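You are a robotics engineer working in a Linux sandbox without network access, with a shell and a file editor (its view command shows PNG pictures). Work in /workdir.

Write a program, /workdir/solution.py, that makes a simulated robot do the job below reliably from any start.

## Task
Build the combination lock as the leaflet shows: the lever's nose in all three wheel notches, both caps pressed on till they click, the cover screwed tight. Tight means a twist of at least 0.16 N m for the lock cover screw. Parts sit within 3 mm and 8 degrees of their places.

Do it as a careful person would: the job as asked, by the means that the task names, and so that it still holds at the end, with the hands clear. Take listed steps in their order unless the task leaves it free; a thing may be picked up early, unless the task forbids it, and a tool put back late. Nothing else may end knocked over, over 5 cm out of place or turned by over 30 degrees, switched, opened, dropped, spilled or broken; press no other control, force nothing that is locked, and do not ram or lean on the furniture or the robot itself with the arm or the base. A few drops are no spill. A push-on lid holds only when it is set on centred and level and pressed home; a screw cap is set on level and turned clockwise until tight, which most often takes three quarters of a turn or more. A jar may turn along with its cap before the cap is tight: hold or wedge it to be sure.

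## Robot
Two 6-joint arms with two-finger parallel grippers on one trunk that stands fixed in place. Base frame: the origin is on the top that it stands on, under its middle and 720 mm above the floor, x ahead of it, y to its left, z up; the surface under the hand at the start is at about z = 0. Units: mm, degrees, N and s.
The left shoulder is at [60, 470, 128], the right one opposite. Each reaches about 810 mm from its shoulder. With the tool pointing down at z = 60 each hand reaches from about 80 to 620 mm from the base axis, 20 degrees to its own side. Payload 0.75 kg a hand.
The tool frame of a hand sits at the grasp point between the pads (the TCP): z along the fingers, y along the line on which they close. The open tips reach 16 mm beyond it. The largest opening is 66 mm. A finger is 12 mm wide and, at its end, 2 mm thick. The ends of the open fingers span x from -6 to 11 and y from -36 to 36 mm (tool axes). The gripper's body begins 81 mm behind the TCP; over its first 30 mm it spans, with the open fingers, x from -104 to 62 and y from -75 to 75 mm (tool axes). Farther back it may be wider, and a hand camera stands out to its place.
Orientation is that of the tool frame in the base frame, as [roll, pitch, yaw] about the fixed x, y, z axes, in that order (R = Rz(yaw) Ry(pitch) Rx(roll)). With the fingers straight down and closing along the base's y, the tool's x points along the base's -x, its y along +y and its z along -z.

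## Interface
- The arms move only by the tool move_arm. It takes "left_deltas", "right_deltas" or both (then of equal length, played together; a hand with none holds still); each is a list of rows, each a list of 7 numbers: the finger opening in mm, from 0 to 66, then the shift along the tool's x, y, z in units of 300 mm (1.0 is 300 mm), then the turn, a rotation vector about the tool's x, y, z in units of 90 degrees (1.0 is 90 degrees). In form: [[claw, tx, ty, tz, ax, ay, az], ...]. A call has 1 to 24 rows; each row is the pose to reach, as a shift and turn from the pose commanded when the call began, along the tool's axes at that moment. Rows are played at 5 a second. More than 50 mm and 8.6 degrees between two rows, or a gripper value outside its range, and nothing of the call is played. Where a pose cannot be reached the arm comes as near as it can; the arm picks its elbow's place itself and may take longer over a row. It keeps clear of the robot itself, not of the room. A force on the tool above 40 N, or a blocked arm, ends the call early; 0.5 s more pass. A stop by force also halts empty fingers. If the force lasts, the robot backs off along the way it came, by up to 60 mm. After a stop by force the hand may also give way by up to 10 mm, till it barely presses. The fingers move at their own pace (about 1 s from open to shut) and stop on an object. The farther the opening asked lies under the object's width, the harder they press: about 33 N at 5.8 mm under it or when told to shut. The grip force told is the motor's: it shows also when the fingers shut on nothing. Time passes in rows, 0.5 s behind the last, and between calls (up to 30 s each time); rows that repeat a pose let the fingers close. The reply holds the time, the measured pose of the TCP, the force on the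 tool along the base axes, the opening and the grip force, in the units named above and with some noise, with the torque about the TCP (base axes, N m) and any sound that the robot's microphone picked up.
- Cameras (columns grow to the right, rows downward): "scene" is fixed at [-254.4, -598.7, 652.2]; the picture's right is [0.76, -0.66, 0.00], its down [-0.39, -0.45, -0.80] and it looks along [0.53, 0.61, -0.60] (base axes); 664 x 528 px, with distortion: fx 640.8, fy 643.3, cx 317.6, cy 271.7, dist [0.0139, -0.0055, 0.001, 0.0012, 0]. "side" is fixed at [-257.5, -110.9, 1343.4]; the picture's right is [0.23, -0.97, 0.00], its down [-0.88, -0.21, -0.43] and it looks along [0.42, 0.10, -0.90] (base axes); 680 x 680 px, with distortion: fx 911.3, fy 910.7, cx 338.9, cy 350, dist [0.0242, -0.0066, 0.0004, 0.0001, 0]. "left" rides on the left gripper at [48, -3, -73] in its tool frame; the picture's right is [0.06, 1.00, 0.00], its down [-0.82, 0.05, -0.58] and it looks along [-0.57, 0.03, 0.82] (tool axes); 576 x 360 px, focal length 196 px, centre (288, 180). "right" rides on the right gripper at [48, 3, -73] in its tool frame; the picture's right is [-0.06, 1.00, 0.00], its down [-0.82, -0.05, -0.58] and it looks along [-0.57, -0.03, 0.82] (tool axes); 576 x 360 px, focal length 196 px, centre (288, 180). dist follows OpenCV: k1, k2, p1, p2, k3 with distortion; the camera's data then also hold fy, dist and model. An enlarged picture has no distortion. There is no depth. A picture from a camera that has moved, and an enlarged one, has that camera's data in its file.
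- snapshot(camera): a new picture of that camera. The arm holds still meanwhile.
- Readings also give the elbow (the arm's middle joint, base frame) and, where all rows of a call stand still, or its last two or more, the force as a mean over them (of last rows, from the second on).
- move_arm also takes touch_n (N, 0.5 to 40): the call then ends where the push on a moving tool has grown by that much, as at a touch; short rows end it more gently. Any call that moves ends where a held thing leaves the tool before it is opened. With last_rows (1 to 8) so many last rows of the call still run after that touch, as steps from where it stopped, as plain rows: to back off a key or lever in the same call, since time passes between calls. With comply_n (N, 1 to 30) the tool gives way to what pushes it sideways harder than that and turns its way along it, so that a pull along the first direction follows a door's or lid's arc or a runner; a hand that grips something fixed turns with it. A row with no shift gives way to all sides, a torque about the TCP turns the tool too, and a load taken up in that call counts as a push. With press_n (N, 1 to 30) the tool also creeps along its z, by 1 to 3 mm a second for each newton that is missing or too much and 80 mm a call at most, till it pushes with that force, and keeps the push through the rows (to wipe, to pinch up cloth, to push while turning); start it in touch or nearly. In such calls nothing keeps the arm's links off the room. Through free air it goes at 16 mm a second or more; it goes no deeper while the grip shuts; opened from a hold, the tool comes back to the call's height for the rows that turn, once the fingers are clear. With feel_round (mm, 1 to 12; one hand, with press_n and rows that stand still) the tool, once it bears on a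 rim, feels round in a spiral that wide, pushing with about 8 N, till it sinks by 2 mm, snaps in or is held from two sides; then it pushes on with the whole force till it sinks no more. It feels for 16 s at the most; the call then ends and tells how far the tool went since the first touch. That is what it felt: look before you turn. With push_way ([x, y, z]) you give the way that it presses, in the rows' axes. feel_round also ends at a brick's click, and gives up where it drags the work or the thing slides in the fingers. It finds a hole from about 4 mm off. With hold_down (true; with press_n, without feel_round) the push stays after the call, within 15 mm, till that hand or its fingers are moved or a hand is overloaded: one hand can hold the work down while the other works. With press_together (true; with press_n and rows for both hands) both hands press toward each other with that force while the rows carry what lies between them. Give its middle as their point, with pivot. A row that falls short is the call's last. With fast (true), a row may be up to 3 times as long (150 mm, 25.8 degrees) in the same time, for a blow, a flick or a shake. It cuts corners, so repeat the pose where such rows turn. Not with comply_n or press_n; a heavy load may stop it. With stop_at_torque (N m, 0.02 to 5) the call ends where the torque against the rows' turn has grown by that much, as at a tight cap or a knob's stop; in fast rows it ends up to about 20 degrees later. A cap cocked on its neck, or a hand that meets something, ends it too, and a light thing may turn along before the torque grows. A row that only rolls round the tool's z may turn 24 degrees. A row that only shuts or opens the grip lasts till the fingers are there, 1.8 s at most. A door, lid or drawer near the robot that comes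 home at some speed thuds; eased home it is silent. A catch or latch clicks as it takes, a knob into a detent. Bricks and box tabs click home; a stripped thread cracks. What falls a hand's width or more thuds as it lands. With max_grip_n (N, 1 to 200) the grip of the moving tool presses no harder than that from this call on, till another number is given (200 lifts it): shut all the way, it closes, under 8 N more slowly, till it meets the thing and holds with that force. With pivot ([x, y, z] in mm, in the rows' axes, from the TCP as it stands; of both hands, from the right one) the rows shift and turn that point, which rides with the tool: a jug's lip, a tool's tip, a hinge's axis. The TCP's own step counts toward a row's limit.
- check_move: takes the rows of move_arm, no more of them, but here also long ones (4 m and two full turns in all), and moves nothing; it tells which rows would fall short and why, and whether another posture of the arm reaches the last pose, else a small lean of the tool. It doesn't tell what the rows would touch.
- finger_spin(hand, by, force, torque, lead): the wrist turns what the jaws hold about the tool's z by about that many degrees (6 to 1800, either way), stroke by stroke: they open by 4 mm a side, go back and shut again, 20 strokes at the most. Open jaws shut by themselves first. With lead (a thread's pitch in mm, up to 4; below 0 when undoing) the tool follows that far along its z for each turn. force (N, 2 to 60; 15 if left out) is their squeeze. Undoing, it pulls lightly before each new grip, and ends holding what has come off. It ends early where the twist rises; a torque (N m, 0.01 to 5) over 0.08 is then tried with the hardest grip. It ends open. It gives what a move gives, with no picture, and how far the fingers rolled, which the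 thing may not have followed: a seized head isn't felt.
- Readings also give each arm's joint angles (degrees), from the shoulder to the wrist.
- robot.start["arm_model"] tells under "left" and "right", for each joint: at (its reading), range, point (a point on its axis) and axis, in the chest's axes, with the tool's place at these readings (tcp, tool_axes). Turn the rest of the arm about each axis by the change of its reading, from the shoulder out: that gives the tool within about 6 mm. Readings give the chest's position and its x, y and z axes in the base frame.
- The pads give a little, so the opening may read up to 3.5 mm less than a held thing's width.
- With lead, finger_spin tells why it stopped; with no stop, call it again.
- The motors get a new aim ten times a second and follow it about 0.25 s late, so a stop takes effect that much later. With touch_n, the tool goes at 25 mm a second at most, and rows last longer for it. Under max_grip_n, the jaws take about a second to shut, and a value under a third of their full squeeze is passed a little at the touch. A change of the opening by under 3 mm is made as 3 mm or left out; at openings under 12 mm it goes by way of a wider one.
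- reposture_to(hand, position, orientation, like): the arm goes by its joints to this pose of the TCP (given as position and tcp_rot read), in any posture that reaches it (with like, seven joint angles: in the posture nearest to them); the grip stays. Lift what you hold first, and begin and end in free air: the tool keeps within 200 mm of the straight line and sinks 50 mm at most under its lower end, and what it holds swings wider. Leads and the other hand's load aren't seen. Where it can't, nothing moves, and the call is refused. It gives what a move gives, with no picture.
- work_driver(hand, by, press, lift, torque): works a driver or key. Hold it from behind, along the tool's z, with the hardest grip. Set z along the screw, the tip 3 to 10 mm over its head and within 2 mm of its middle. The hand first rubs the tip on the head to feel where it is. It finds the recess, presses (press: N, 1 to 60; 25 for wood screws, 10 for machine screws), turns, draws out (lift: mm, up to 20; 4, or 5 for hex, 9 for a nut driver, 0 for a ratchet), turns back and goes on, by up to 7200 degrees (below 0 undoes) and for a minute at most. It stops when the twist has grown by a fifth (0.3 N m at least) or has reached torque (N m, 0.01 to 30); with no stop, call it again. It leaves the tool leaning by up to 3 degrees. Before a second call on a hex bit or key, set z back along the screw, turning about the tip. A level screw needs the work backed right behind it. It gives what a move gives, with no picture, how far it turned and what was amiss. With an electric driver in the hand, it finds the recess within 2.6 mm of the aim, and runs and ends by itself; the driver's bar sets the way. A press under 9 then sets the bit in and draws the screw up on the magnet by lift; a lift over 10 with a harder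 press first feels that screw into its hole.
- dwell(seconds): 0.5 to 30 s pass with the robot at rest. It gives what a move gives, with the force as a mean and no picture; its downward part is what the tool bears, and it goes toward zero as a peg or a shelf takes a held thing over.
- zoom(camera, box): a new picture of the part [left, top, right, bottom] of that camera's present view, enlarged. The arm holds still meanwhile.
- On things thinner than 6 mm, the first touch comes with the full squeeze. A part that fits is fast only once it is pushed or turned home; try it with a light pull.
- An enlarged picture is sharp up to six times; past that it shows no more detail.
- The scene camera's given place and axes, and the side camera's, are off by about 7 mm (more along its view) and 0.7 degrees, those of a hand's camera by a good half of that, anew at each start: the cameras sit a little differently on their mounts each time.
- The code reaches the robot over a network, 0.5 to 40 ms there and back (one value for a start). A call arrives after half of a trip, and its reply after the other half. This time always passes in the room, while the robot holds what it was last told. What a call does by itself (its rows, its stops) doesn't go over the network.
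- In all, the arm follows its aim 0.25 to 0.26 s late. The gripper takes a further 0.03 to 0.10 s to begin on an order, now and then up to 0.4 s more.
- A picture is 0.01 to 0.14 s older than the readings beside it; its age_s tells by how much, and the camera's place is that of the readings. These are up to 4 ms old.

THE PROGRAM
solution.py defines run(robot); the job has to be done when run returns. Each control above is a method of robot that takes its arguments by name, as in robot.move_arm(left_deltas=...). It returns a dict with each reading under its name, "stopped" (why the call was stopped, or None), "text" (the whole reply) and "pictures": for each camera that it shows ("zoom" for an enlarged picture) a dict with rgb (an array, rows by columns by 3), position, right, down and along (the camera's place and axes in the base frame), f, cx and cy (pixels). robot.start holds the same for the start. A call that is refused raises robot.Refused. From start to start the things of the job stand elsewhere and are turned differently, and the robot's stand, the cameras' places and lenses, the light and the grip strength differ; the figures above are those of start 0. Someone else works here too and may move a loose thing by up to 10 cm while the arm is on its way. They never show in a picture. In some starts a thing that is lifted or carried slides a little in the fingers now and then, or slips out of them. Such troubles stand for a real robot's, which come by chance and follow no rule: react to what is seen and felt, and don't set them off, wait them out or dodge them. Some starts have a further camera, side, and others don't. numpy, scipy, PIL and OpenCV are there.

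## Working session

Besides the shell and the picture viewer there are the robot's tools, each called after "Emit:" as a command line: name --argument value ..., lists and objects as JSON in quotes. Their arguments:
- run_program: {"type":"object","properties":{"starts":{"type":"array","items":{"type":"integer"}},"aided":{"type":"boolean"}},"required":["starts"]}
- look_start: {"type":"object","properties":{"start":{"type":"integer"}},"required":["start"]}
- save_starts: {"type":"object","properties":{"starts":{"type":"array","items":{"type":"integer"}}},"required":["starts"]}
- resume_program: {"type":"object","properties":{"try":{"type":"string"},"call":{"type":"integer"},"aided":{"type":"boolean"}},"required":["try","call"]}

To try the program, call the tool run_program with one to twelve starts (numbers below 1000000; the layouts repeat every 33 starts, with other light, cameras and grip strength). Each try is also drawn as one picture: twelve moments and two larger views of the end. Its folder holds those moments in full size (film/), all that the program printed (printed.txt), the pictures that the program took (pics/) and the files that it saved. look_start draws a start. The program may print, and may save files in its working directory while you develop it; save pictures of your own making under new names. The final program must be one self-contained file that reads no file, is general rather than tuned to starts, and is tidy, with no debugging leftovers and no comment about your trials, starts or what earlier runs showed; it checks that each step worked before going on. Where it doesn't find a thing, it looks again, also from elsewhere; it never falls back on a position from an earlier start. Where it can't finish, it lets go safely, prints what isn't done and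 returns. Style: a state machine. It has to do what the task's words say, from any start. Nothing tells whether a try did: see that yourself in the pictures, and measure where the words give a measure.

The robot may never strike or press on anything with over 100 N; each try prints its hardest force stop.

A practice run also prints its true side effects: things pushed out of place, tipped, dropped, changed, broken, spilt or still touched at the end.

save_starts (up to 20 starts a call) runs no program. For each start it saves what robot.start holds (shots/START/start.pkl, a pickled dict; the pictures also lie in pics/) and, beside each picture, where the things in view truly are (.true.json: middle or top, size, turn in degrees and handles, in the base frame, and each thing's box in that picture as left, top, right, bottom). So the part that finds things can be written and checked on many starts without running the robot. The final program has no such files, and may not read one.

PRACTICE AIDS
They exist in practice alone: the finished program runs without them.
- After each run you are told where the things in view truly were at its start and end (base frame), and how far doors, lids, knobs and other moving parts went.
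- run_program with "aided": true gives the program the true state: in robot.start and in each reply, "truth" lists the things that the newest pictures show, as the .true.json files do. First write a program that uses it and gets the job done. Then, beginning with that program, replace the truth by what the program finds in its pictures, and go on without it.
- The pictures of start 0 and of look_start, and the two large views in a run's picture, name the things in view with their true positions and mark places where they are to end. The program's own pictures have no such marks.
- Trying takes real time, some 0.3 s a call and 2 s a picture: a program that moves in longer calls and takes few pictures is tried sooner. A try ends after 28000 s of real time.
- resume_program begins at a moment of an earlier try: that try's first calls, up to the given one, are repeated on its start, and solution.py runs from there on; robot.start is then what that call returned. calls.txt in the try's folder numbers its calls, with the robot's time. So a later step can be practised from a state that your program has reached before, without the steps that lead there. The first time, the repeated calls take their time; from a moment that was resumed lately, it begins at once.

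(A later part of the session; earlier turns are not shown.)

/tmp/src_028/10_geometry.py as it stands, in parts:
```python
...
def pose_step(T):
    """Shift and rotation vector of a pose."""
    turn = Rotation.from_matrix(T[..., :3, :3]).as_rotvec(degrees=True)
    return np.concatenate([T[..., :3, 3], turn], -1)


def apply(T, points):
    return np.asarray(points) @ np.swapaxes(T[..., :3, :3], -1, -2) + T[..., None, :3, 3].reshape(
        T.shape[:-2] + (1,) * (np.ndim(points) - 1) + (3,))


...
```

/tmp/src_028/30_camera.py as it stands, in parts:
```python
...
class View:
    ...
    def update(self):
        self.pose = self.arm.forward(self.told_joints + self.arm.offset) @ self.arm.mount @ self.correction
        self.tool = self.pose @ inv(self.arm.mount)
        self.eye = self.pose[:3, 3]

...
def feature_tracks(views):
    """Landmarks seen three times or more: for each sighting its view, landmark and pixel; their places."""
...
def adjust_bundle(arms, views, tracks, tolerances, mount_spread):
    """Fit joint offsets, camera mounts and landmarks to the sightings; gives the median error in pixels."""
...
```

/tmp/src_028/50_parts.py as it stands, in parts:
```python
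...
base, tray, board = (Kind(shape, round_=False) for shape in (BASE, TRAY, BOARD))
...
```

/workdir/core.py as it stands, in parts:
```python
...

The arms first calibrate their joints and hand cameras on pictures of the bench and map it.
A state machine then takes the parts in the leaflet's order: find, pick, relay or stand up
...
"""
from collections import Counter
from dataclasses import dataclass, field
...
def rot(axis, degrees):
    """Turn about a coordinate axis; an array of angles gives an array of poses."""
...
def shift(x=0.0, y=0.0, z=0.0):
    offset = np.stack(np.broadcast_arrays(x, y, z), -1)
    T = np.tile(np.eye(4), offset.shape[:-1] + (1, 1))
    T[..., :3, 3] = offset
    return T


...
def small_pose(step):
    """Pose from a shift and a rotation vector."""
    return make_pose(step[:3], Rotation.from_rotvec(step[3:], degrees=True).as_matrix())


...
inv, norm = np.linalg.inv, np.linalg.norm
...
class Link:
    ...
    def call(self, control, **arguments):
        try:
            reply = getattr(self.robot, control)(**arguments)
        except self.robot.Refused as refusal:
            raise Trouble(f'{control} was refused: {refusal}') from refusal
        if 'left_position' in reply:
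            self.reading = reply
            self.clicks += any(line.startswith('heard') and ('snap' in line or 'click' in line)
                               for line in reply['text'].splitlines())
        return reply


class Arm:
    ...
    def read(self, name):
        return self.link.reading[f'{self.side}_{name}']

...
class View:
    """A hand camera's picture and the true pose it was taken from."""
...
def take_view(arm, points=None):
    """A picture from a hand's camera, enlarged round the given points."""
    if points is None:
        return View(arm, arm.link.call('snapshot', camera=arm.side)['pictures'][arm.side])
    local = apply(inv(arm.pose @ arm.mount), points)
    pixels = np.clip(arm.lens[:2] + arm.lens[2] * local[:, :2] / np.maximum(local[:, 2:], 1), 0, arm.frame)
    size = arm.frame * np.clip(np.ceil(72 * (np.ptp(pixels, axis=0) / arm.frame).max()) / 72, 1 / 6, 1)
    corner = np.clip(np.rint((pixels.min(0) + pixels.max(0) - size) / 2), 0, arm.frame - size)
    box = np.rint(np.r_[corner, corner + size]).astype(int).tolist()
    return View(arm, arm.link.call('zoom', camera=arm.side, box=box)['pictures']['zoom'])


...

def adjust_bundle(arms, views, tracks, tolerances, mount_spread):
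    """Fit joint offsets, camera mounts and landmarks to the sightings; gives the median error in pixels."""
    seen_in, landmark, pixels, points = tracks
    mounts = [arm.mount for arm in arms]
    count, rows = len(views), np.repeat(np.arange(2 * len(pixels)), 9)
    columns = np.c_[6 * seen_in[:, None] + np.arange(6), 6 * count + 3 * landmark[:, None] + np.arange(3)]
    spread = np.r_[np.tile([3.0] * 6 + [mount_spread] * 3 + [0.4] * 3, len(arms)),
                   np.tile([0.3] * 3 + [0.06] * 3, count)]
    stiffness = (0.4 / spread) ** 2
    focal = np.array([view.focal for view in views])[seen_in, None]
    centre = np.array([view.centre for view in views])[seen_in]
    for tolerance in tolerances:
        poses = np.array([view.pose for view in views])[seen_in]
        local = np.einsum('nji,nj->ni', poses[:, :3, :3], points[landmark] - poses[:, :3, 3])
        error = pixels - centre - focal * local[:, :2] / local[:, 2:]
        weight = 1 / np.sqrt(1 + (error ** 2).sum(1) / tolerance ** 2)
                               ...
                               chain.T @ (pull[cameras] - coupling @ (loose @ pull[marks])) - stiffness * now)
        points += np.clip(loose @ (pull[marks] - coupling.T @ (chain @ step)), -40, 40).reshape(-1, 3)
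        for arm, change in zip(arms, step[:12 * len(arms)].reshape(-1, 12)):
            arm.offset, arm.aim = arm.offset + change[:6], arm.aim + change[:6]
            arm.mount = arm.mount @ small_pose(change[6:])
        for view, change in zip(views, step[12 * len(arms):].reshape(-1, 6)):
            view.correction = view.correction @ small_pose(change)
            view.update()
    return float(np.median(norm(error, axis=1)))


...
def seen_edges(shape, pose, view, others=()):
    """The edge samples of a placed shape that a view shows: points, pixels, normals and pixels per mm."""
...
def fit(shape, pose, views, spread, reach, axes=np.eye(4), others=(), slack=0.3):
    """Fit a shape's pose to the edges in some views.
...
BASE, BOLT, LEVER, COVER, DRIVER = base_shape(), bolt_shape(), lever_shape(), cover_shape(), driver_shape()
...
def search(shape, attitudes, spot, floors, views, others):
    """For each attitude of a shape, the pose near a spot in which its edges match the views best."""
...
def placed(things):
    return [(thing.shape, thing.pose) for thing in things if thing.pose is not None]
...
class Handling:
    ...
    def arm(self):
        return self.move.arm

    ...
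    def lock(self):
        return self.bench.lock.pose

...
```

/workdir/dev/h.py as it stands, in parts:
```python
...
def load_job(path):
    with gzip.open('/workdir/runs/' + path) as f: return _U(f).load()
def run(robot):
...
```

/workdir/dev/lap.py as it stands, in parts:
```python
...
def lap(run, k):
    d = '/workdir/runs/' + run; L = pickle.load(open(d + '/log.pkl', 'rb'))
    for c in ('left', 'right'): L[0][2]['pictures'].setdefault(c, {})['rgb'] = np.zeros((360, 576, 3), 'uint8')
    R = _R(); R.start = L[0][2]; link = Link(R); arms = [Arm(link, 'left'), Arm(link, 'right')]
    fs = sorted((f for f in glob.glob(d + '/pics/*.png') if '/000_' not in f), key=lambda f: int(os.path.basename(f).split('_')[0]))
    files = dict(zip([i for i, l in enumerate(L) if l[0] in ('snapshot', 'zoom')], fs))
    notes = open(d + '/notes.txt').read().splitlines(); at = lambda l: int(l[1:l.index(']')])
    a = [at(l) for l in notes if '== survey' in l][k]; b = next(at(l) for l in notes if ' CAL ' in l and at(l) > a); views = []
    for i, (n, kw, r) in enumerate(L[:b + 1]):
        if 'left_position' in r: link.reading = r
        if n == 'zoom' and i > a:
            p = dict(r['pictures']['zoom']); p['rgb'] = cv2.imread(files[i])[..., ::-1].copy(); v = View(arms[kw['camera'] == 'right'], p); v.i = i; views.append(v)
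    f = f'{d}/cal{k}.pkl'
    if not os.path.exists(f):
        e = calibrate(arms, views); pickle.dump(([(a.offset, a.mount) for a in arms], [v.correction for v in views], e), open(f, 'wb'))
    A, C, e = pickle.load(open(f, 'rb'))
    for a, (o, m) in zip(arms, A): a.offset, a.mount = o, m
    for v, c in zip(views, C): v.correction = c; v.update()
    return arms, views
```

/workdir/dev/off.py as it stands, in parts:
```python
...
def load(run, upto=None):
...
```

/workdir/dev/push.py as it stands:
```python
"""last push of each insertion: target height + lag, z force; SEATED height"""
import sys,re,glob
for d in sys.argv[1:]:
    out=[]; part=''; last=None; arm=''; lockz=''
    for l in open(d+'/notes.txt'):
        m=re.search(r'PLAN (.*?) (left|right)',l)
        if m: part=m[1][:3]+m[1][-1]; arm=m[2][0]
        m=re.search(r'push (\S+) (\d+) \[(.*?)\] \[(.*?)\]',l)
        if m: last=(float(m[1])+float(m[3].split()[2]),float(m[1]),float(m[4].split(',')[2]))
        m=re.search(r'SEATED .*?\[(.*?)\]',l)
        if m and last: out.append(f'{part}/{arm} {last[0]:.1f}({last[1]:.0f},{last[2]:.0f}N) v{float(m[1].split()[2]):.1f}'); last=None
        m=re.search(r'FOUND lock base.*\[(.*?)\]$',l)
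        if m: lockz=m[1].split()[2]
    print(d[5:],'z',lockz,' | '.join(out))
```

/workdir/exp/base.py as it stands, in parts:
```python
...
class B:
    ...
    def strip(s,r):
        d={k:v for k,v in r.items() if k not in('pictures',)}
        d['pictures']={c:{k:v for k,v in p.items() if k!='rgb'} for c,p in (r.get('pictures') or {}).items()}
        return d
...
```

```bash
cd /workdir && cat > dev/ctx.py <<'E'
"""replay context of a dev run: R = Run('028_start3'); R.job(call), R.view(job, call), R.lines(regex)"""
from dev.off import *
import core, gzip, re
class _U(pickle.Unpickler):
    def persistent_load(s, k): return vars(core).get(k)
    def find_class(s, m, n): return getattr(core, n) if not m.startswith(('numpy', 'collections', 'builtins')) else super().find_class(m, n)
class Run:
    def __init__(s, run):
        s.d = d = '/workdir/runs/' + run; s.L = L = pickle.load(open(d + '/log.pkl', 'rb'))
        fs = sorted((f for f in glob.glob(d + '/pics/*.png') if '/000_' not in f), key=lambda f: int(os.path.basename(f).split('_')[0]))
        s.files = dict(zip([i for i, l in enumerate(L) if l[0] in ('snapshot', 'zoom')], fs))
        s.states = sorted(int(f.split('_')[-1][:-4]) for f in glob.glob(d + '/state_*.pkl'))
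        s.notes = [(int(l[1:l.index(']')]), l[l.index(']') + 1:].strip()) for l in open(d + '/notes.txt') if re.match(r'\[\d+\]', l)]
    def lines(s, pat): return [(n, l) for n, l in s.notes if re.search(pat, l)]
    def job(s, call):
        n = max(k for k in s.states if k <= call)
        with gzip.open(f'{s.d}/state_{n}.pkl') as f: job = _U(f).load()[0]
        job.link.reading = s.reading(call); return job
    def reading(s, call): return next(r for n, kw, r in s.L[call::-1] if 'left_position' in r)
    def view(s, job, call):
        n, kw, r = s.L[call]; job.link.reading = s.reading(call)
        p = dict(list(r['pictures'].values())[0]); p['rgb'] = cv2.imread(s.files[call])[..., ::-1].copy()
        return View(job.arms[kw['camera'] == 'right'], p)
def overlay(v, things, others=()):
    im = np.clip(v.rgb[..., ::-1] * min(2., 110 / np.median(v.rgb)), 0, 255).astype('uint8').copy()
    for shape, pose in things:
        for p in seen_edges(shape, pose, v, others)[1]: cv2.circle(im, tuple((p * 16).astype(int)), 10, (0, 255, 0), -1, cv2.LINE_AA, 4)
    return im
E
cat > /tmp/z1.py <<'E'
from dev.ctx import *
for s in sys.argv[1:]:
    R=Run('028_start'+s); out=[]
    for n,l in R.lines(r'fit \d+ BASE')[:26]:
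        job=R.job(n); vs=[R.view(job,n),R.view(job,n-1)]; held=job.arm.read('grip_width')<job.move.width+2 
        if held: vs[1].gap=job.move.width+2
        part=job.part; part.pose=job.arm.pose@job.held if held and job.held is not None else job.lock@job.seat if not held else job.arm.pose@inv(job.move.grip)
        others=job.others+placed([part])
        f0=fit(BASE,job.lock,vs,(2,2,.02,.002,.002,.6),2.,others=others,slack=.05)
        f=fit(BASE,f0.pose,vs,(3,3,3,.002,.002,.6),2.,others=others,slack=.05)
        out.append(f'{job.arm.side[0]}{f.pose[2,3]:.1f}({f0.score*100:.0f}>{f.score*100:.0f})')
    print(s,'z0 %.1f'%job.lock[2,3],' '.join(out),flush=True)
E
./py -W ignore /tmp/z1.py 3 9 8 20 > /tmp/o1.txt 2>&1 & ./py -W ignore /tmp/z1.py 1 16 19 22; wait; cat /tmp/o1.txt
```

```text
1 z0 -1.5 l-2.9(55>67) l-2.9(52>66) l-2.8(52>64) l-2.9(50>62) l-3.0(53>66) l-2.8(53>65) l-3.0(55>67) l-2.7(56>66) l-3.0(51>64) l-2.9(51>62) l-3.0(55>66) l-2.5(60>67) l-2.8(57>69) l-2.6(60>67) l-3.3(48>68) l-2.9(62>70) r-2.4(65>68) r-2.7(60>63) l-3.1(49>68) l-3.1(47>64) r-1.9(66>68) r-1.8(65>66) r-1.8(67>68) r-1.7(67>67) r-1.7(68>68) r-1.6(68>68)
16 z0 -0.9 l-0.4(61>61) l-0.7(62>62) l-0.6(59>59) l-0.5(58>58) l-0.6(64>64) l-0.8(62>62) l-0.5(61>61) l-0.2(60>60) l-1.0(60>61) l-0.4(61>61) l-0.5(64>64) l-0.6(62>63) l-0.5(61>61) l-0.2(61>62) l-0.8(65>65) l-0.7(67>67) l-0.9(67>69) l-0.8(65>66) l-0.5(67>67) l-0.5(66>66) l-0.7(65>65) l-0.5(63>63) l-0.8(64>64) l-0.8(64>64) l-0.8(66>66) l-1.1(67>67)
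19 z0 -0.0 l0.1(63>63) l0.3(59>60) l0.1(57>58) l0.2(55>56) l0.3(60>62) l0.1(60>60) l0.2(58>58) l-0.2(59>58) l0.2(60>61) l0.1(60>60) l-0.0(64>64) l-0.2(60>60) l0.1(63>63) l0.1(59>59) r0.5(61>64) r0.7(60>65) r0.7(59>63) r0.6(60>67) r0.2(64>65) r0.8(61>64) r0.5(61>63) l-0.0(63>63) l-0.1(63>63) r0.3(60>62) r0.6(57>64) l0.1(62>62)
22 z0 -0.2 l-0.2(65>66) l-0.5(64>65) l-0.4(64>64) l-0.3(64>64) l-0.4(65>66) l-0.5(63>64) l-0.4(67>67) l-0.3(65>65) l-0.2(67>67) l-0.4(66>66) l-0.4(65>65) l-0.4(66>66) l-0.6(63>65) l-0.3(67>67) r-1.2(57>66) r-1.0(61>67) r-0.7(65>66) r-1.7(57>64) r-1.1(62>66) r-1.3(59>64) r-1.1(62>66) r-1.0(63>68) r-1.1(60>67) r-0.9(64>67) r-0.9(52>58) r-1.2(50>58)
3 z0 0.7 l2.6(48>62) l2.6(46>58) l2.6(49>61) l2.5(45>57) l2.4(49>61) l2.1(45>54) l3.0(47>61) l2.3(49>58) l3.0(41>57) l2.8(42>56) l2.7(56>62) l2.7(55>56) l3.3(48>59) l3.0(51>59) l3.3(47>59) l3.2(50>58) l3.2(54>60) l3.0(55>63) l3.3(54>62) l1.9(57>54) l3.0(50>59) l3.0(52>58) l2.9(55>62) l3.5(59>64) r3.1(28>34) r2.7(29>33)
9 z0 -0.7 l-1.3(62>66) l-1.5(58>64) l-1.3(60>63) l-1.2(60>61) l-1.4(61>66) l-1.5(59>64) l-1.6(62>68) l-1.6(61>66) l-1.4(60>65) l-1.3(60>63) l-1.4(65>68) l-1.3(66>67) l-1.4(62>66) l-1.3(62>64) r0.2(55>62) r0.1(52>59) r0.3(52>59) r0.0(58>64) r-0.0(58>65) r0.1(59>65) r0.0(59>63) r-0.2(62>64) r0.1(58>63) r-0.1(60>63) r-0.1(61>65) r0.1(58>63)
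8 z0 -1.3 l-2.0(61>68) l-1.4(66>67) l-1.9(61>66) l-1.3(68>68) l-1.4(68>68) l-1.7(65>68) l-1.6(65>66) l-1.3(68>68) l-1.9(62>67) l-1.6(67>69) l-1.8(65>68) l-1.4(69>69) l-1.6(66>68) l-1.6(69>70) r-1.7(68>69) r-1.8(68>70) r-1.7(69>70) r-1.5(69>69) r-1.4(67>68) r-2.1(63>64) r-1.8(66>68) r-1.5(66>67) r-1.6(68>69) r-1.7(62>66) r-1.8(64>66) r-1.4(68>68)
20 z0 -0.5 l-1.3(57>66) l-1.3(57>65) l-1.3(57>65) l-1.2(60>65) l-1.7(51>62) l-1.5(52>64) l-1.5(58>68) l-1.0(65>68) l-1.3(60>67) l-1.3(59>65) l-1.4(61>68) l-1.4(63>70) l-1.3(61>68) l-1.4(60>67) l-1.2(64>69) l-1.1(67>70) r-1.0(62>65) r-1.3(61>64) l-1.4(63>70) l-1.3(63>69) r-1.0(65>69) r-1.2(64>66) r-0.7(66>67) r-0.9(63>65) r-0.8(66>68) r-0.4(66>66)
```

```bash
cd /workdir && cat > /tmp/f1.py <<'E'
from dev.lap import *
import copy
for run in sys.argv[1:]:
    arms,views=lap('028_start'+run,0); tracks=feature_tracks(views); base=[(a.offset.copy(),a.mount.copy()) for a in arms]; C=[v.correction.copy() for v in views]; F=[v.focal for v in views]
    for a in arms:
        cs=np.array([pose_step(v.correction) for v in views if v.arm is a]); print(run,a.side,'corr rms',cs.std(0),'mount',pose_step(inv(a.told_mount)@a.mount))
    for e in (-.015,-.007,0,.007,.015):
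        for a,(o,m) in zip(arms,base): a.offset,a.mount=o.copy(),m.copy()
        for v,c,f in zip(views,C,F): v.correction=c.copy(); v.focal=f*(1+e); v.update()
        tr=(*tracks[:3],tracks[3].copy()); err=adjust_bundle(arms,views,tr,[10,5,2,1,.6,.6,.6,.6],6.)
        out=[]
        for a in arms:
            cs=np.array([pose_step(v.correction) for v in views if v.arm is a]); out.append(f'{a.side} chi {((cs/([.3]*3+[.06]*3))**2).mean():.2f} off {a.offset} m {apply(inv(base[arms.index(a)][1]),a.mount[:3,3])}')
        print('  e',e,'err %.4f'%err,*out,flush=True)
E
./py -W ignore /tmp/f1.py 3 > /tmp/o1.txt 2>&1 & ./py -W ignore /tmp/f1.py 1; wait; cat /tmp/o1.txt
```

```text
1 left corr rms [0.15 0.17 0.21 0.04 0.04 0.04] mount [-1.46  2.44 -8.06 -0.27  0.   -0.5 ]
1 right corr rms [0.25 0.31 0.29 0.05 0.05 0.03] mount [-0.59 -4.05 10.16  0.19  0.63 -0.53]
  e -0.015 err 0.4154 left chi 0.42 off [-1.21 -0.12 -0.05  2.71  1.41  3.15] m [-0.3  -0.86  4.08] right chi 0.72 off [-1.24 -0.08  0.45  3.95 -0.35 -3.18] m [-0.16  0.1   3.26]
  e -0.007 err 0.3881 left chi 0.38 off [-1.23 -0.1  -0.06  2.71  1.42  3.14] m [-0.19 -0.43  2.16] right chi 0.66 off [-1.25 -0.07  0.43  3.95 -0.34 -3.19] m [-0.02  0.44  1.51]
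  e 0 err 0.3812 left chi 0.40 off [-1.24 -0.08 -0.07  2.71  1.42  3.13] m [-0.13 -0.05  0.44] right chi 0.67 off [-1.27 -0.07  0.42  3.96 -0.33 -3.21] m [ 0.07  0.79 -0.04]
  e 0.007 err 0.3938 left chi 0.46 off [-1.25 -0.05 -0.09  2.71  1.43  3.14] m [-0.11  0.33 -1.26] right chi 0.72 off [-1.3  -0.05  0.4   3.98 -0.32 -3.21] m [ 0.16  1.17 -1.62]
  e 0.015 err 0.4146 left chi 0.57 off [-1.25 -0.01 -0.13  2.69  1.44  3.14] m [-0.11  0.77 -3.19] right chi 0.81 off [-1.34 -0.02  0.36  3.99 -0.3  -3.21] m [ 0.3   1.61 -3.45]
3 left corr rms [0.2  0.28 0.31 0.07 0.05 0.08] mount [ 0.47 -2.43 -2.19  0.32 -0.47 -0.02]
3 right corr rms [0.34 0.38 0.42 0.06 0.06 0.06] mount [-0.55 -1.59  0.42 -0.03  0.49 -0.32]
  e -0.015 err 0.3750 left chi 0.90 off [ 1.44  0.46 -0.13 -5.2   1.07  7.27] m [-0.06 -0.99  3.11] right chi 1.13 off [ 1.61  0.09 -0.17 -3.58 -0.13  1.97] m [ 0.41 -1.15  5.48]
  e -0.007 err 0.3555 left chi 0.85 off [ 1.48  0.49 -0.16 -5.22  1.11  7.29] m [-0.12 -0.5   1.11] right chi 0.99 off [ 1.63  0.09 -0.19 -3.58 -0.12  1.98] m [ 0.43 -1.15  3.39]
  e 0 err 0.3445 left chi 0.87 off [ 1.52  0.52 -0.18 -5.24  1.14  7.31] m [-0.16 -0.1  -0.64] right chi 0.92 off [ 1.65  0.1  -0.2  -3.57 -0.11  1.98] m [ 0.46 -1.13  1.55]
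  e 0.007 err 0.3594 left chi 0.94 off [ 1.55  0.56 -0.21 -5.26  1.16  7.32] m [-0.21  0.3  -2.42] right chi 0.93 off [ 1.66  0.11 -0.21 -3.57 -0.1   1.99] m [ 0.52 -1.1  -0.27]
  e 0.015 err 0.3751 left chi 1.05 off [ 1.58  0.61 -0.25 -5.28  1.19  7.34] m [-0.27  0.76 -4.47] right chi 1.01 off [ 1.68  0.11 -0.23 -3.58 -0.1   2.  ] m [ 0.62 -1.07 -2.35]
```

```bash
cd /workdir && cat > /tmp/f2.py <<'E'
from dev.lap import *
import core, inspect as I
src=I.getsource(core.adjust_bundle).replace('[0.3] * 3 + [0.06] * 3','[3.] * 3 + [0.6] * 3'); exec(src.replace('def adjust_bundle','def loose_bundle'),vars(core))
for run in sys.argv[1:]:
    arms,views=lap('028_start'+run,0); tracks=feature_tracks(views)
    tr=(*tracks[:3],tracks[3].copy()); adjust_bundle(arms,views,tr,[10,5,2,1,.6],.1); err=core.loose_bundle(arms,views,tr,[1,.6,.6,.6,.6],.1)
    pickle.dump([(a.sign,a.offset,a.mount,np.array([v.told_joints for v in views if v.arm is a]),np.array([v.pose for v in views if v.arm is a])) for a in arms],open(f'/tmp/free_{run}.pkl','wb'))
    print(run,err,flush=True)
E
./py -W ignore /tmp/f2.py 3 9 8 20 > /tmp/o1.txt 2>&1 & ./py -W ignore /tmp/f2.py 1 16 19 22; wait; cat /tmp/o1.txt
cat > /tmp/f3.py <<'E'
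from core import *
import pickle
from scipy.optimize import least_squares
np.set_printoptions(precision=2,suppress=True,linewidth=200)
def fk(sign,q,P):
    g=lambda k:P.get(k,0.)
    q=q.copy(); q0=q.copy()
    r2=np.sin(np.radians(q0[:,1]+11.22)); r3=np.cos(np.radians(q0[:,1]+q0[:,2]-90))
    for j in range(6):
        q[:,j]+=g(f'o{j}')+g(f'gain{j}')*(q0[:,j]-q0[:,j].mean())/57.3
    q[:,1]+=g('grav2')*(r2+.55*r3); q[:,2]+=g('grav3')*r3
    q=q.T
    W=shift(60+g('sx'),-470*sign+g('sy'),128+g('sz'))@rot(X,g('tx'))@rot(Y,g('ty'))@rot(Z,sign*q[0])@rot(X,g('skew12'))@shift(g('sho_x'),g('sho_y'))
    E=W@rot(Y,q[1]+11.22)@rot(Y,-11.22)@rot(Z,g('roll3'))@rot(Y,11.22)@shift(z=305.9+g('upper'))@rot(X,g('skew23'))
    Wr=E@rot(Y,q[2]-90-11.22)@shift(300+g('fore'),0,g('crank'))@rot(Z,g('skew34'))
    H=Wr@rot(X,sign*q[3])@rot(Z,g('skew45'))@shift(0,0,g('wz'))@rot(Y,q[4])@rot(Z,g('skew56'))@rot(X,sign*q[5])
    return H@rot(Y,90)@shift(z=199.74)
def solve(D,extra):
    sign,off,mount,Q,C=D; keys=[f'o{j}' for j in range(6)]+['sx','sy']+extra
    def res(x):
        P=dict(zip(keys,x[6:])); T=fk(sign,Q,P)@mount@small_pose(x[:6]); return (pose_step(inv(T)@C)/([.3]*3+[.06]*3)).ravel()
    x0=np.r_[np.zeros(6),off,np.zeros(2+len(extra))]; r=least_squares(res,x0); return (r.fun**2).mean(),r.x[14:]
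runs=['3','1','9','8','16','19','20','22']; DS=[D for r in runs for D in pickle.load(open(f'/tmp/free_{r}.pkl','rb'))]
base=np.array([solve(D,[])[0] for D in DS]); print('base',base)
for k in [f'gain{j}' for j in range(6)]+'grav2 grav3 sz tx ty skew12 sho_x sho_y roll3 upper skew23 fore crank skew34 skew45 wz skew56'.split():
    R=[solve(D,[k]) for D in DS]; print(f'{k:7s} %.2f'%np.mean([r[0] for r in R]/base),' '.join('%.2f'%r[1][0] for r in R))
E
./py -W ignore /tmp/f3.py
```

```text
1 0.3415515499700662
16 0.2751632769437481
19 0.3512437412281668
22 0.30091425759033674
3 0.30679947072601327
9 0.34878021138774173
8 0.32916501974417006
20 0.23976329556683473
base [13.44  7.31  8.17  5.4   7.78  9.64  5.35  5.98  6.26  5.75  5.97 15.42  5.99  5.35  9.45 11.89]
gain0   0.98 0.16 0.17 -0.05 -0.11 0.09 0.02 0.03 0.00 0.06 -0.07 -0.04 -0.06 -0.09 0.08 -0.18 -0.12
gain1   0.98 0.03 0.01 -0.05 0.07 -0.10 -0.07 -0.13 0.13 0.11 0.01 0.16 -0.17 0.11 -0.14 0.01 0.02
gain2   0.98 0.10 0.08 -0.06 -0.10 0.06 0.09 0.06 -0.07 -0.07 -0.02 -0.13 0.18 -0.11 0.12 -0.07 0.03
gain3   0.98 0.20 -0.18 -0.02 0.01 0.03 -0.14 -0.05 -0.11 -0.27 -0.12 -0.14 -0.22 -0.11 0.09 -0.11 -0.35
gain4   0.99 -0.03 -0.09 -0.12 0.06 -0.10 -0.06 -0.02 -0.11 -0.05 0.03 -0.02 -0.46 -0.12 -0.14 -0.18 -0.22
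gain5   1.00 0.01 0.02 0.01 0.01 0.01 0.04 0.01 0.00 0.01 -0.01 0.02 0.02 0.02 -0.01 0.00 0.01
grav2   0.98 0.02 0.00 -0.06 0.08 -0.11 -0.07 -0.14 0.14 0.12 0.00 0.17 -0.15 0.13 -0.14 0.00 0.02
grav3   0.96 -1.15 -1.02 -1.76 -0.18 -0.58 3.40 0.68 -1.83 0.67 -3.76 -2.81 9.05 -0.48 3.16 -2.21 -1.04
sz      0.97 2.61 1.04 -2.37 -1.28 0.85 0.13 -1.58 -1.04 2.50 -0.30 1.94 1.06 -0.26 0.87 1.10 0.62
tx      0.97 0.42 0.11 -0.04 0.03 -0.15 0.11 -0.03 -0.04 0.13 -0.01 0.07 0.11 0.03 0.04 0.18 0.22
ty      0.89 -0.65 0.25 0.06 -0.04 0.30 0.21 -0.17 -0.01 -0.06 0.03 0.08 0.27 0.22 -0.18 0.20 0.52
skew12  0.98 0.12 0.06 -0.24 0.13 -0.41 0.18 -0.07 -0.15 -0.17 -0.06 -0.23 0.20 -0.05 -0.21 0.03 0.30
sho_x   0.98 2.61 1.53 -0.78 -1.33 1.20 -0.61 1.08 -0.21 0.38 0.36 -0.04 -0.43 -1.63 0.10 -1.04 -1.24
sho_y   0.98 -0.82 -0.20 0.97 -0.54 2.17 -1.34 0.56 1.09 0.99 0.01 1.10 -0.75 0.05 0.98 -0.34 -1.19
roll3   0.98 0.09 0.09 0.05 -0.12 0.34 0.03 0.08 0.21 0.00 -0.17 0.08 0.08 0.06 0.07 0.03 0.17
upper   0.96 1.91 1.30 -1.57 -0.87 0.07 -0.60 -0.98 0.45 1.23 -0.05 0.98 -0.74 -0.07 -0.38 -0.05 0.16
skew23  1.00 -0.01 0.10 -0.01 -0.04 0.07 -0.03 0.01 0.02 0.03 -0.03 0.02 0.08 -0.01 -0.03 0.03 0.05
fore    0.98 1.43 1.35 -0.23 -1.13 0.83 -0.10 0.98 -0.43 -0.01 0.07 -0.17 0.71 -1.15 0.29 -0.91 -0.58
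crank   0.98 1.28 0.05 -1.62 -0.60 0.91 0.92 -0.99 -1.21 1.89 0.35 1.66 0.23 -0.22 1.39 1.61 0.25
skew34  0.99 0.17 0.06 -0.07 -0.05 -0.12 0.25 -0.11 -0.08 -0.07 -0.06 -0.06 0.04 0.01 -0.05 0.08 0.07
skew45  1.00 0.13 0.01 0.01 0.03 -0.04 0.08 -0.07 -0.03 -0.15 -0.12 -0.12 -0.18 0.01 0.00 0.12 -0.24
wz      0.98 -0.59 -0.29 0.68 -0.04 0.85 0.36 -0.08 -0.20 0.25 0.52 1.15 2.31 1.91 1.79 2.31 -0.43
skew56  1.00 -0.04 0.01 0.00 0.06 0.15 -0.03 0.08 0.11 -0.19 0.01 0.08 0.01 -0.01 -0.04 0.00 -0.00
```

```bash
cd /workdir && cat > /tmp/f4.py <<'E'
from dev.lap import *
import core, inspect as I
src=I.getsource(core.adjust_bundle).replace('    return float(','    return reduced, pull[cameras] - coupling @ (loose @ pull[marks]), chain, stiffness, now\n    return float('); exec(src.replace('def adjust_bundle','def info_bundle'),vars(core))
for run in sys.argv[1:]:
    arms,views=lap('028_start'+run,0); tracks=feature_tracks(views)
    tr=(*tracks[:3],tracks[3].copy()); out=core.info_bundle(arms,views,tr,[10,5,2,1,.6,.6,.6,.6,.6,.6],.1)
    pickle.dump((out,[(a.sign,a.offset,a.mount) for a in arms],[(arms.index(v.arm),v.told_joints) for v in views]),open(f'/tmp/info_{run}.pkl','wb'))
E
./py -W ignore /tmp/f4.py 3 9 8 20 > /tmp/o1.txt 2>&1 & ./py -W ignore /tmp/f4.py 1 16 19 22; wait; cat /tmp/o1.txt
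python3 - <<'E'
s=open('/tmp/f3.py').read(); s=s[:s.index('def solve')]+'''
runs=['3','1','9','8','16','19','20','22']; DS=[pickle.load(open(f'/tmp/info_{r}.pkl','rb')) for r in runs]
def gain(D,keys,shared=False):
    (N,b,chain,stiff,now),arms,views=D; cols=np.zeros((len(chain),2*len(keys)))
    for i,(k,q) in enumerate(views):
        sign,off,mount=arms[k]; P={f'o{j}':off[j] for j in range(6)}; Q=np.array([v[1] for v in views if v[0]==k]); r=[j for j,v in enumerate(views) if v[0]==k].index(i)
        for c,key in enumerate(keys):
            cols[6*i:6*i+6,2*c+(0 if shared else k)]=100*pose_step(inv(fk(sign,Q,P)[r]@mount)@fk(sign,Q,{**P,key:.01})[r]@mount)
    def best(C,S,x):
        H=C.T@N@C+np.diag(S); g=C.T@b-S*x; st=np.linalg.solve(H,g); return g@st/.16,st,np.sqrt(np.diag(inv(H))*.16)
    g0=best(chain,stiff,now)[0]; g1,st,sd=best(np.c_[chain,cols],np.r_[stiff,np.full(cols.shape[1],1e-3)],np.r_[now,np.zeros(cols.shape[1])])
    return g1-g0,st[len(now):],sd[len(now):]
if __name__=='__main__':
  for k in [f'gain{j}' for j in range(6)]+'grav2 grav3 sx sy sz tx ty skew12 sho_x sho_y roll3 upper skew23 fore crank skew34 skew45 wz skew56'.split():
    R=[gain(D,[k]) for D in DS]; print(f'{k:7s} dchi',' '.join('%3.0f'%r[0] for r in R),'|',' '.join('%.2f'%x for r in R[:3] for x in r[1]),'sd %.2f'%R[0][2][0])
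'''
open('/tmp/f5.py','w').write(s)
E
./py -W ignore /tmp/f5.py
```

```text
gain0   dchi   9  11   5   1   1   2   4   2 | -0.06 -0.11 0.11 0.09 0.10 -0.02 sd 0.04
gain1   dchi  52  42  10   0   3  14   0   8 | -0.15 -0.31 0.09 0.30 -0.10 -0.13 sd 0.04
gain2   dchi  92  64  10   9   8  25   2   9 | 0.19 0.24 -0.12 -0.22 0.08 0.08 sd 0.03
gain3   dchi  10   1   2   6   7  15   4  10 | 0.13 0.09 -0.06 -0.00 -0.06 -0.04 sd 0.05
gain4   dchi   4   2   3   3   1  17   0   3 | -0.09 0.02 0.05 0.04 -0.06 -0.06 sd 0.05
gain5   dchi   0   1   1   1   0   6   1   1 | -0.00 0.00 -0.01 0.01 0.00 0.01 sd 0.01
grav2   dchi  57  45  10   1   4   8   0   7 | -0.17 -0.36 0.11 0.35 -0.12 -0.15 sd 0.05
grav3   dchi   4   1   3   4  13 171   4   1 | 0.02 1.46 -0.51 -0.39 0.74 0.87 sd 0.72
sx      dchi   0   0   0   0   0   2   0   0 | -0.46 0.74 -0.31 1.11 0.84 -0.89 sd 5.30
sy      dchi 160 119   6  17  16  27  14   5 | -0.62 5.09 2.41 -2.08 -0.67 0.53 sd 4.02
sz      dchi  20  23   2   8   3   1   5   3 | 1.66 -1.33 -2.18 -0.02 0.44 -0.52 sd 0.46
tx      dchi   1   2  10   2   1   3   0   2 | 0.06 -0.01 0.03 0.07 -0.21 0.01 sd 0.06
ty      dchi  71  10  21   0   1   3  10  28 | -0.32 0.33 0.12 -0.11 0.32 0.01 sd 0.07
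skew12  dchi   6  20   3   1   3   0   2   3 | 0.15 -0.02 -0.27 0.13 -0.12 -0.00 sd 0.07
sho_x   dchi  82  56  12   1   8  28   6  10 | 1.87 2.53 -1.15 -2.26 1.38 0.43 sd 0.39
sho_y   dchi  43  26   2   3   2   1   3   0 | -2.23 0.64 1.65 -0.76 0.59 -0.05 sd 0.36
roll3   dchi   0   2   0   6   3   0   2   7 | -0.03 0.00 -0.10 -0.01 -0.05 -0.01 sd 0.07
upper   dchi  48  62   3  18  13   7   9   3 | 1.59 0.98 -1.55 -1.39 0.43 -0.06 sd 0.28
skew23  dchi  26  11   1   0   2   5   2   4 | -0.09 0.12 0.06 -0.07 0.00 0.04 sd 0.03
fore    dchi  68  47  12   1   6  33   4  14 | 1.12 1.97 -0.57 -1.78 0.97 0.38 sd 0.28
crank   dchi  14   5   2   5   2  27   3   5 | 0.34 -1.44 -0.81 0.55 0.08 -0.58 sd 0.40
skew34  dchi  29   3   3   7   9   1   4   1 | 0.21 0.00 -0.06 0.02 -0.04 0.05 sd 0.04
skew45  dchi   3   0   1   3  14   0   2   1 | 0.08 0.04 0.01 0.03 -0.01 0.04 sd 0.05
wz      dchi  44  10   1   1   5   1   5   0 | 0.05 -1.88 -0.18 0.82 0.26 0.02 sd 0.28
skew56  dchi   6   0   0   4   2   0   0   2 | -0.12 0.09 0.02 0.03 0.04 0.00 sd 0.06
```

```bash
cd /workdir && cat > /tmp/f6.py <<'E'
exec(open('/tmp/f5.py').read().split("if __name__")[0])
B=[gain(D,['sy']) for D in DS]; print('sy diff',[round(b[1][1]-b[1][0],1) for b in B])
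for k in [f'gain{j}' for j in range(6)]+'grav2 grav3 sz tx ty skew12 sho_x sho_y roll3 upper skew23 fore crank skew34 skew45 wz skew56'.split():
    R=[gain(D,['sy',k]) for D in DS]; d=[r[0]-b[0] for r,b in zip(R,B)]
    if np.mean(d)>3.5: print(f'{k:7s} dchi',' '.join('%3.0f'%x for x in d),'|',' '.join('%.2f'%x for r in R for x in r[1][2:]),'sd %.2f'%R[0][2][2])
R=[gain(D,['sy','sz','tx','ty']) for D in DS]
for r,b,run in zip(R,B,runs): print(run,'%.0f'%(r[0]-b[0]),r[1],r[2][::2])
E
./py -W ignore /tmp/f6.py; python3 - <<'E'
import pickle
L=pickle.load(open('/workdir/runs/028_start3/log.pkl','rb')); r=L[0][2]
print({k:v for k,v in r.items() if 'chest' in k}); m=r['arm_model']['left']; print(m if len(str(m))<900 else str(m)[:900])
L=pickle.load(open('/workdir/runs/028_start1/log.pkl','rb')); r=L[0][2]
print({k:v for k,v in r.items() if 'chest' in k})
E
```

```text
sy diff [np.float64(5.7), np.float64(-4.5), np.float64(1.2), np.float64(-1.9), np.float64(1.9), np.float64(2.6), np.float64(-1.7), np.float64(1.2)]
gain1   dchi   5   6   5   2   0   2   4   4 | 0.02 -0.12 -0.08 0.10 -0.08 -0.11 -0.06 -0.06 0.00 0.02 -0.04 -0.08 -0.08 -0.10 -0.07 -0.12 sd 0.05
gain2   dchi   7   5   4   3   0   7   2   5 | 0.03 0.10 0.03 -0.08 0.07 0.07 -0.04 0.05 -0.00 0.03 0.00 0.11 0.04 0.04 0.03 0.09 sd 0.04
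gain3   dchi   2   1   3   3  12  23   2  13 | 0.06 0.02 -0.02 0.04 -0.07 -0.06 -0.03 -0.08 -0.13 -0.14 -0.08 -0.22 -0.08 -0.01 -0.15 -0.12 sd 0.05
grav3   dchi   5   1   1   3  14 157   7   1 | -1.28 0.87 0.39 0.47 0.50 0.70 -1.05 0.85 -0.40 -3.55 0.20 8.32 0.61 1.69 0.31 0.52 sd 0.72
sz      dchi  32   5   2   3   0   1   1   7 | -0.25 -2.58 -0.21 1.00 0.05 -0.76 0.01 -1.02 0.20 -0.34 -0.42 -0.34 -0.46 0.34 -1.58 -0.60 sd 0.48
tx      dchi  40  11   7   1   7   3   1   3 | 0.36 -0.24 -0.16 0.14 -0.18 -0.03 -0.06 -0.05 0.15 -0.12 0.16 0.04 -0.08 0.01 0.16 0.04 sd 0.07
ty      dchi  70  20  19   1   1   4  12  25 | -0.45 0.21 0.23 -0.09 0.31 -0.00 0.02 0.07 -0.07 -0.06 0.06 0.14 0.19 -0.07 0.16 0.39 sd 0.07
sho_x   dchi   2   7   7   7   0   6   1   6 | -0.27 0.58 1.06 -0.42 1.29 0.33 1.10 0.66 0.14 -0.11 0.66 1.14 0.45 -0.04 0.33 1.22 sd 0.45
sho_y   dchi  22  11   4   1   1   0   2   0 | -1.63 0.42 1.13 -0.36 0.75 -0.15 0.35 0.17 -0.15 0.32 0.17 0.05 0.43 0.43 0.10 -0.21 sd 0.36
fore    dchi   3   9   7   7   0  11   1  10 | -0.24 0.51 0.88 -0.38 0.87 0.27 0.82 0.43 0.12 -0.18 0.59 1.11 0.35 0.07 0.33 1.16 sd 0.32
crank   dchi  17   3   1   6   0  23   2   5 | -0.11 -1.61 -0.10 0.67 0.02 -0.52 0.37 -1.03 0.04 0.33 0.08 -2.25 -0.37 0.46 -0.83 -0.65 sd 0.40
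skew34  dchi  17   1   3   5   9   0   3   1 | 0.16 -0.02 -0.03 0.02 -0.05 0.05 -0.08 -0.03 0.04 -0.12 0.02 0.00 -0.03 -0.07 0.04 0.00 sd 0.04
wz      dchi  33   3   1   1   6   2   3   1 | -0.02 -1.62 -0.01 0.46 0.28 0.16 0.27 -0.13 0.41 0.60 0.41 0.32 0.09 0.49 0.19 0.16 sd 0.28
3 132 [-1.85  5.55 -0.34 -2.11  0.29 -0.24 -0.44  0.23] [4.02 0.53 0.07 0.07]
1 32 [ 2.17 -2.8  -0.24  0.72 -0.06  0.15  0.22 -0.13] [4.46 0.52 0.08 0.07]
9 20 [-0.63  0.28  0.4  -0.46 -0.    0.06  0.3  -0.02] [4.73 0.6  0.09 0.1 ]
8 5 [ 0.99 -0.88 -0.11 -0.79 -0.07 -0.03 -0.02  0.05] [4.45 0.54 0.07 0.07]
16 8 [-0.9   1.4   0.41 -0.2   0.16 -0.1   0.01 -0.  ] [4.85 0.61 0.07 0.08]
19 8 [-0.97  1.73  0.47 -0.38  0.24  0.02  0.13  0.14] [4.49 0.69 0.12 0.11]
20 15 [ 0.85 -0.95 -0.21  0.27  0.08  0.07  0.23 -0.09] [4.99 0.65 0.11 0.09]
22 29 [-0.47  0.66 -0.33 -0.22  0.19  0.02  0.22  0.38] [4.59 0.77 0.12 0.11]
{'chest position': [0.1, -0.1, 128.1], 'chest axes': [[1.0, 0.0, 0.0], [0.0, 1.0, 0.0], [0.0, 0.0, 1.0]]}
{'at': [18.33, -13.9, 0.0, 100.8, 0.0, 94.14, 18.26], 'range': [[-175.0, 175.0], [-104.0, 70.0], [0.0, 0.0], [2.0, 178.0], [-175.0, 175.0], [-105.0, 126.0], [-175.0, 175.0]], 'point': [[60.0, 470.0, -48.0], [60.0, 470.0, 0.0], [60.0, 470.0, 0.0], [46.5, 474.5, 305.6], [236.0, 411.7, 316.4], [330.8, 380.3, 321.8], [329.0, 380.9, 217.1]], 'axis': [[0.0, 0.0, -1.0], [0.3146, 0.9492, 0.0], [0.0, 0.0, 0.0], [0.3146, 0.9492, 0.0], [-0.9479, 0.3141, -0.0541], [0.3146, 0.9492, 0.0001], [0.0172, -0.0058, 0.9998]], 'slides': [False, False, False, False, False, False, False], 'tcp': [327.5, 381.4, 122.1], 'tool_axes': [[-0.9999, 0.0005, 0.0164], [0.0006, 1.0, 0.0057], [-0.0164, 0.0058, -0.9998]]}
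{'chest position': [0.0, -0.0, 128.1], 'chest axes': [[1.0, 0.0, 0.0], [0.0, 1.0, 0.0], [0.0, 0.0, 1.0]]}
```

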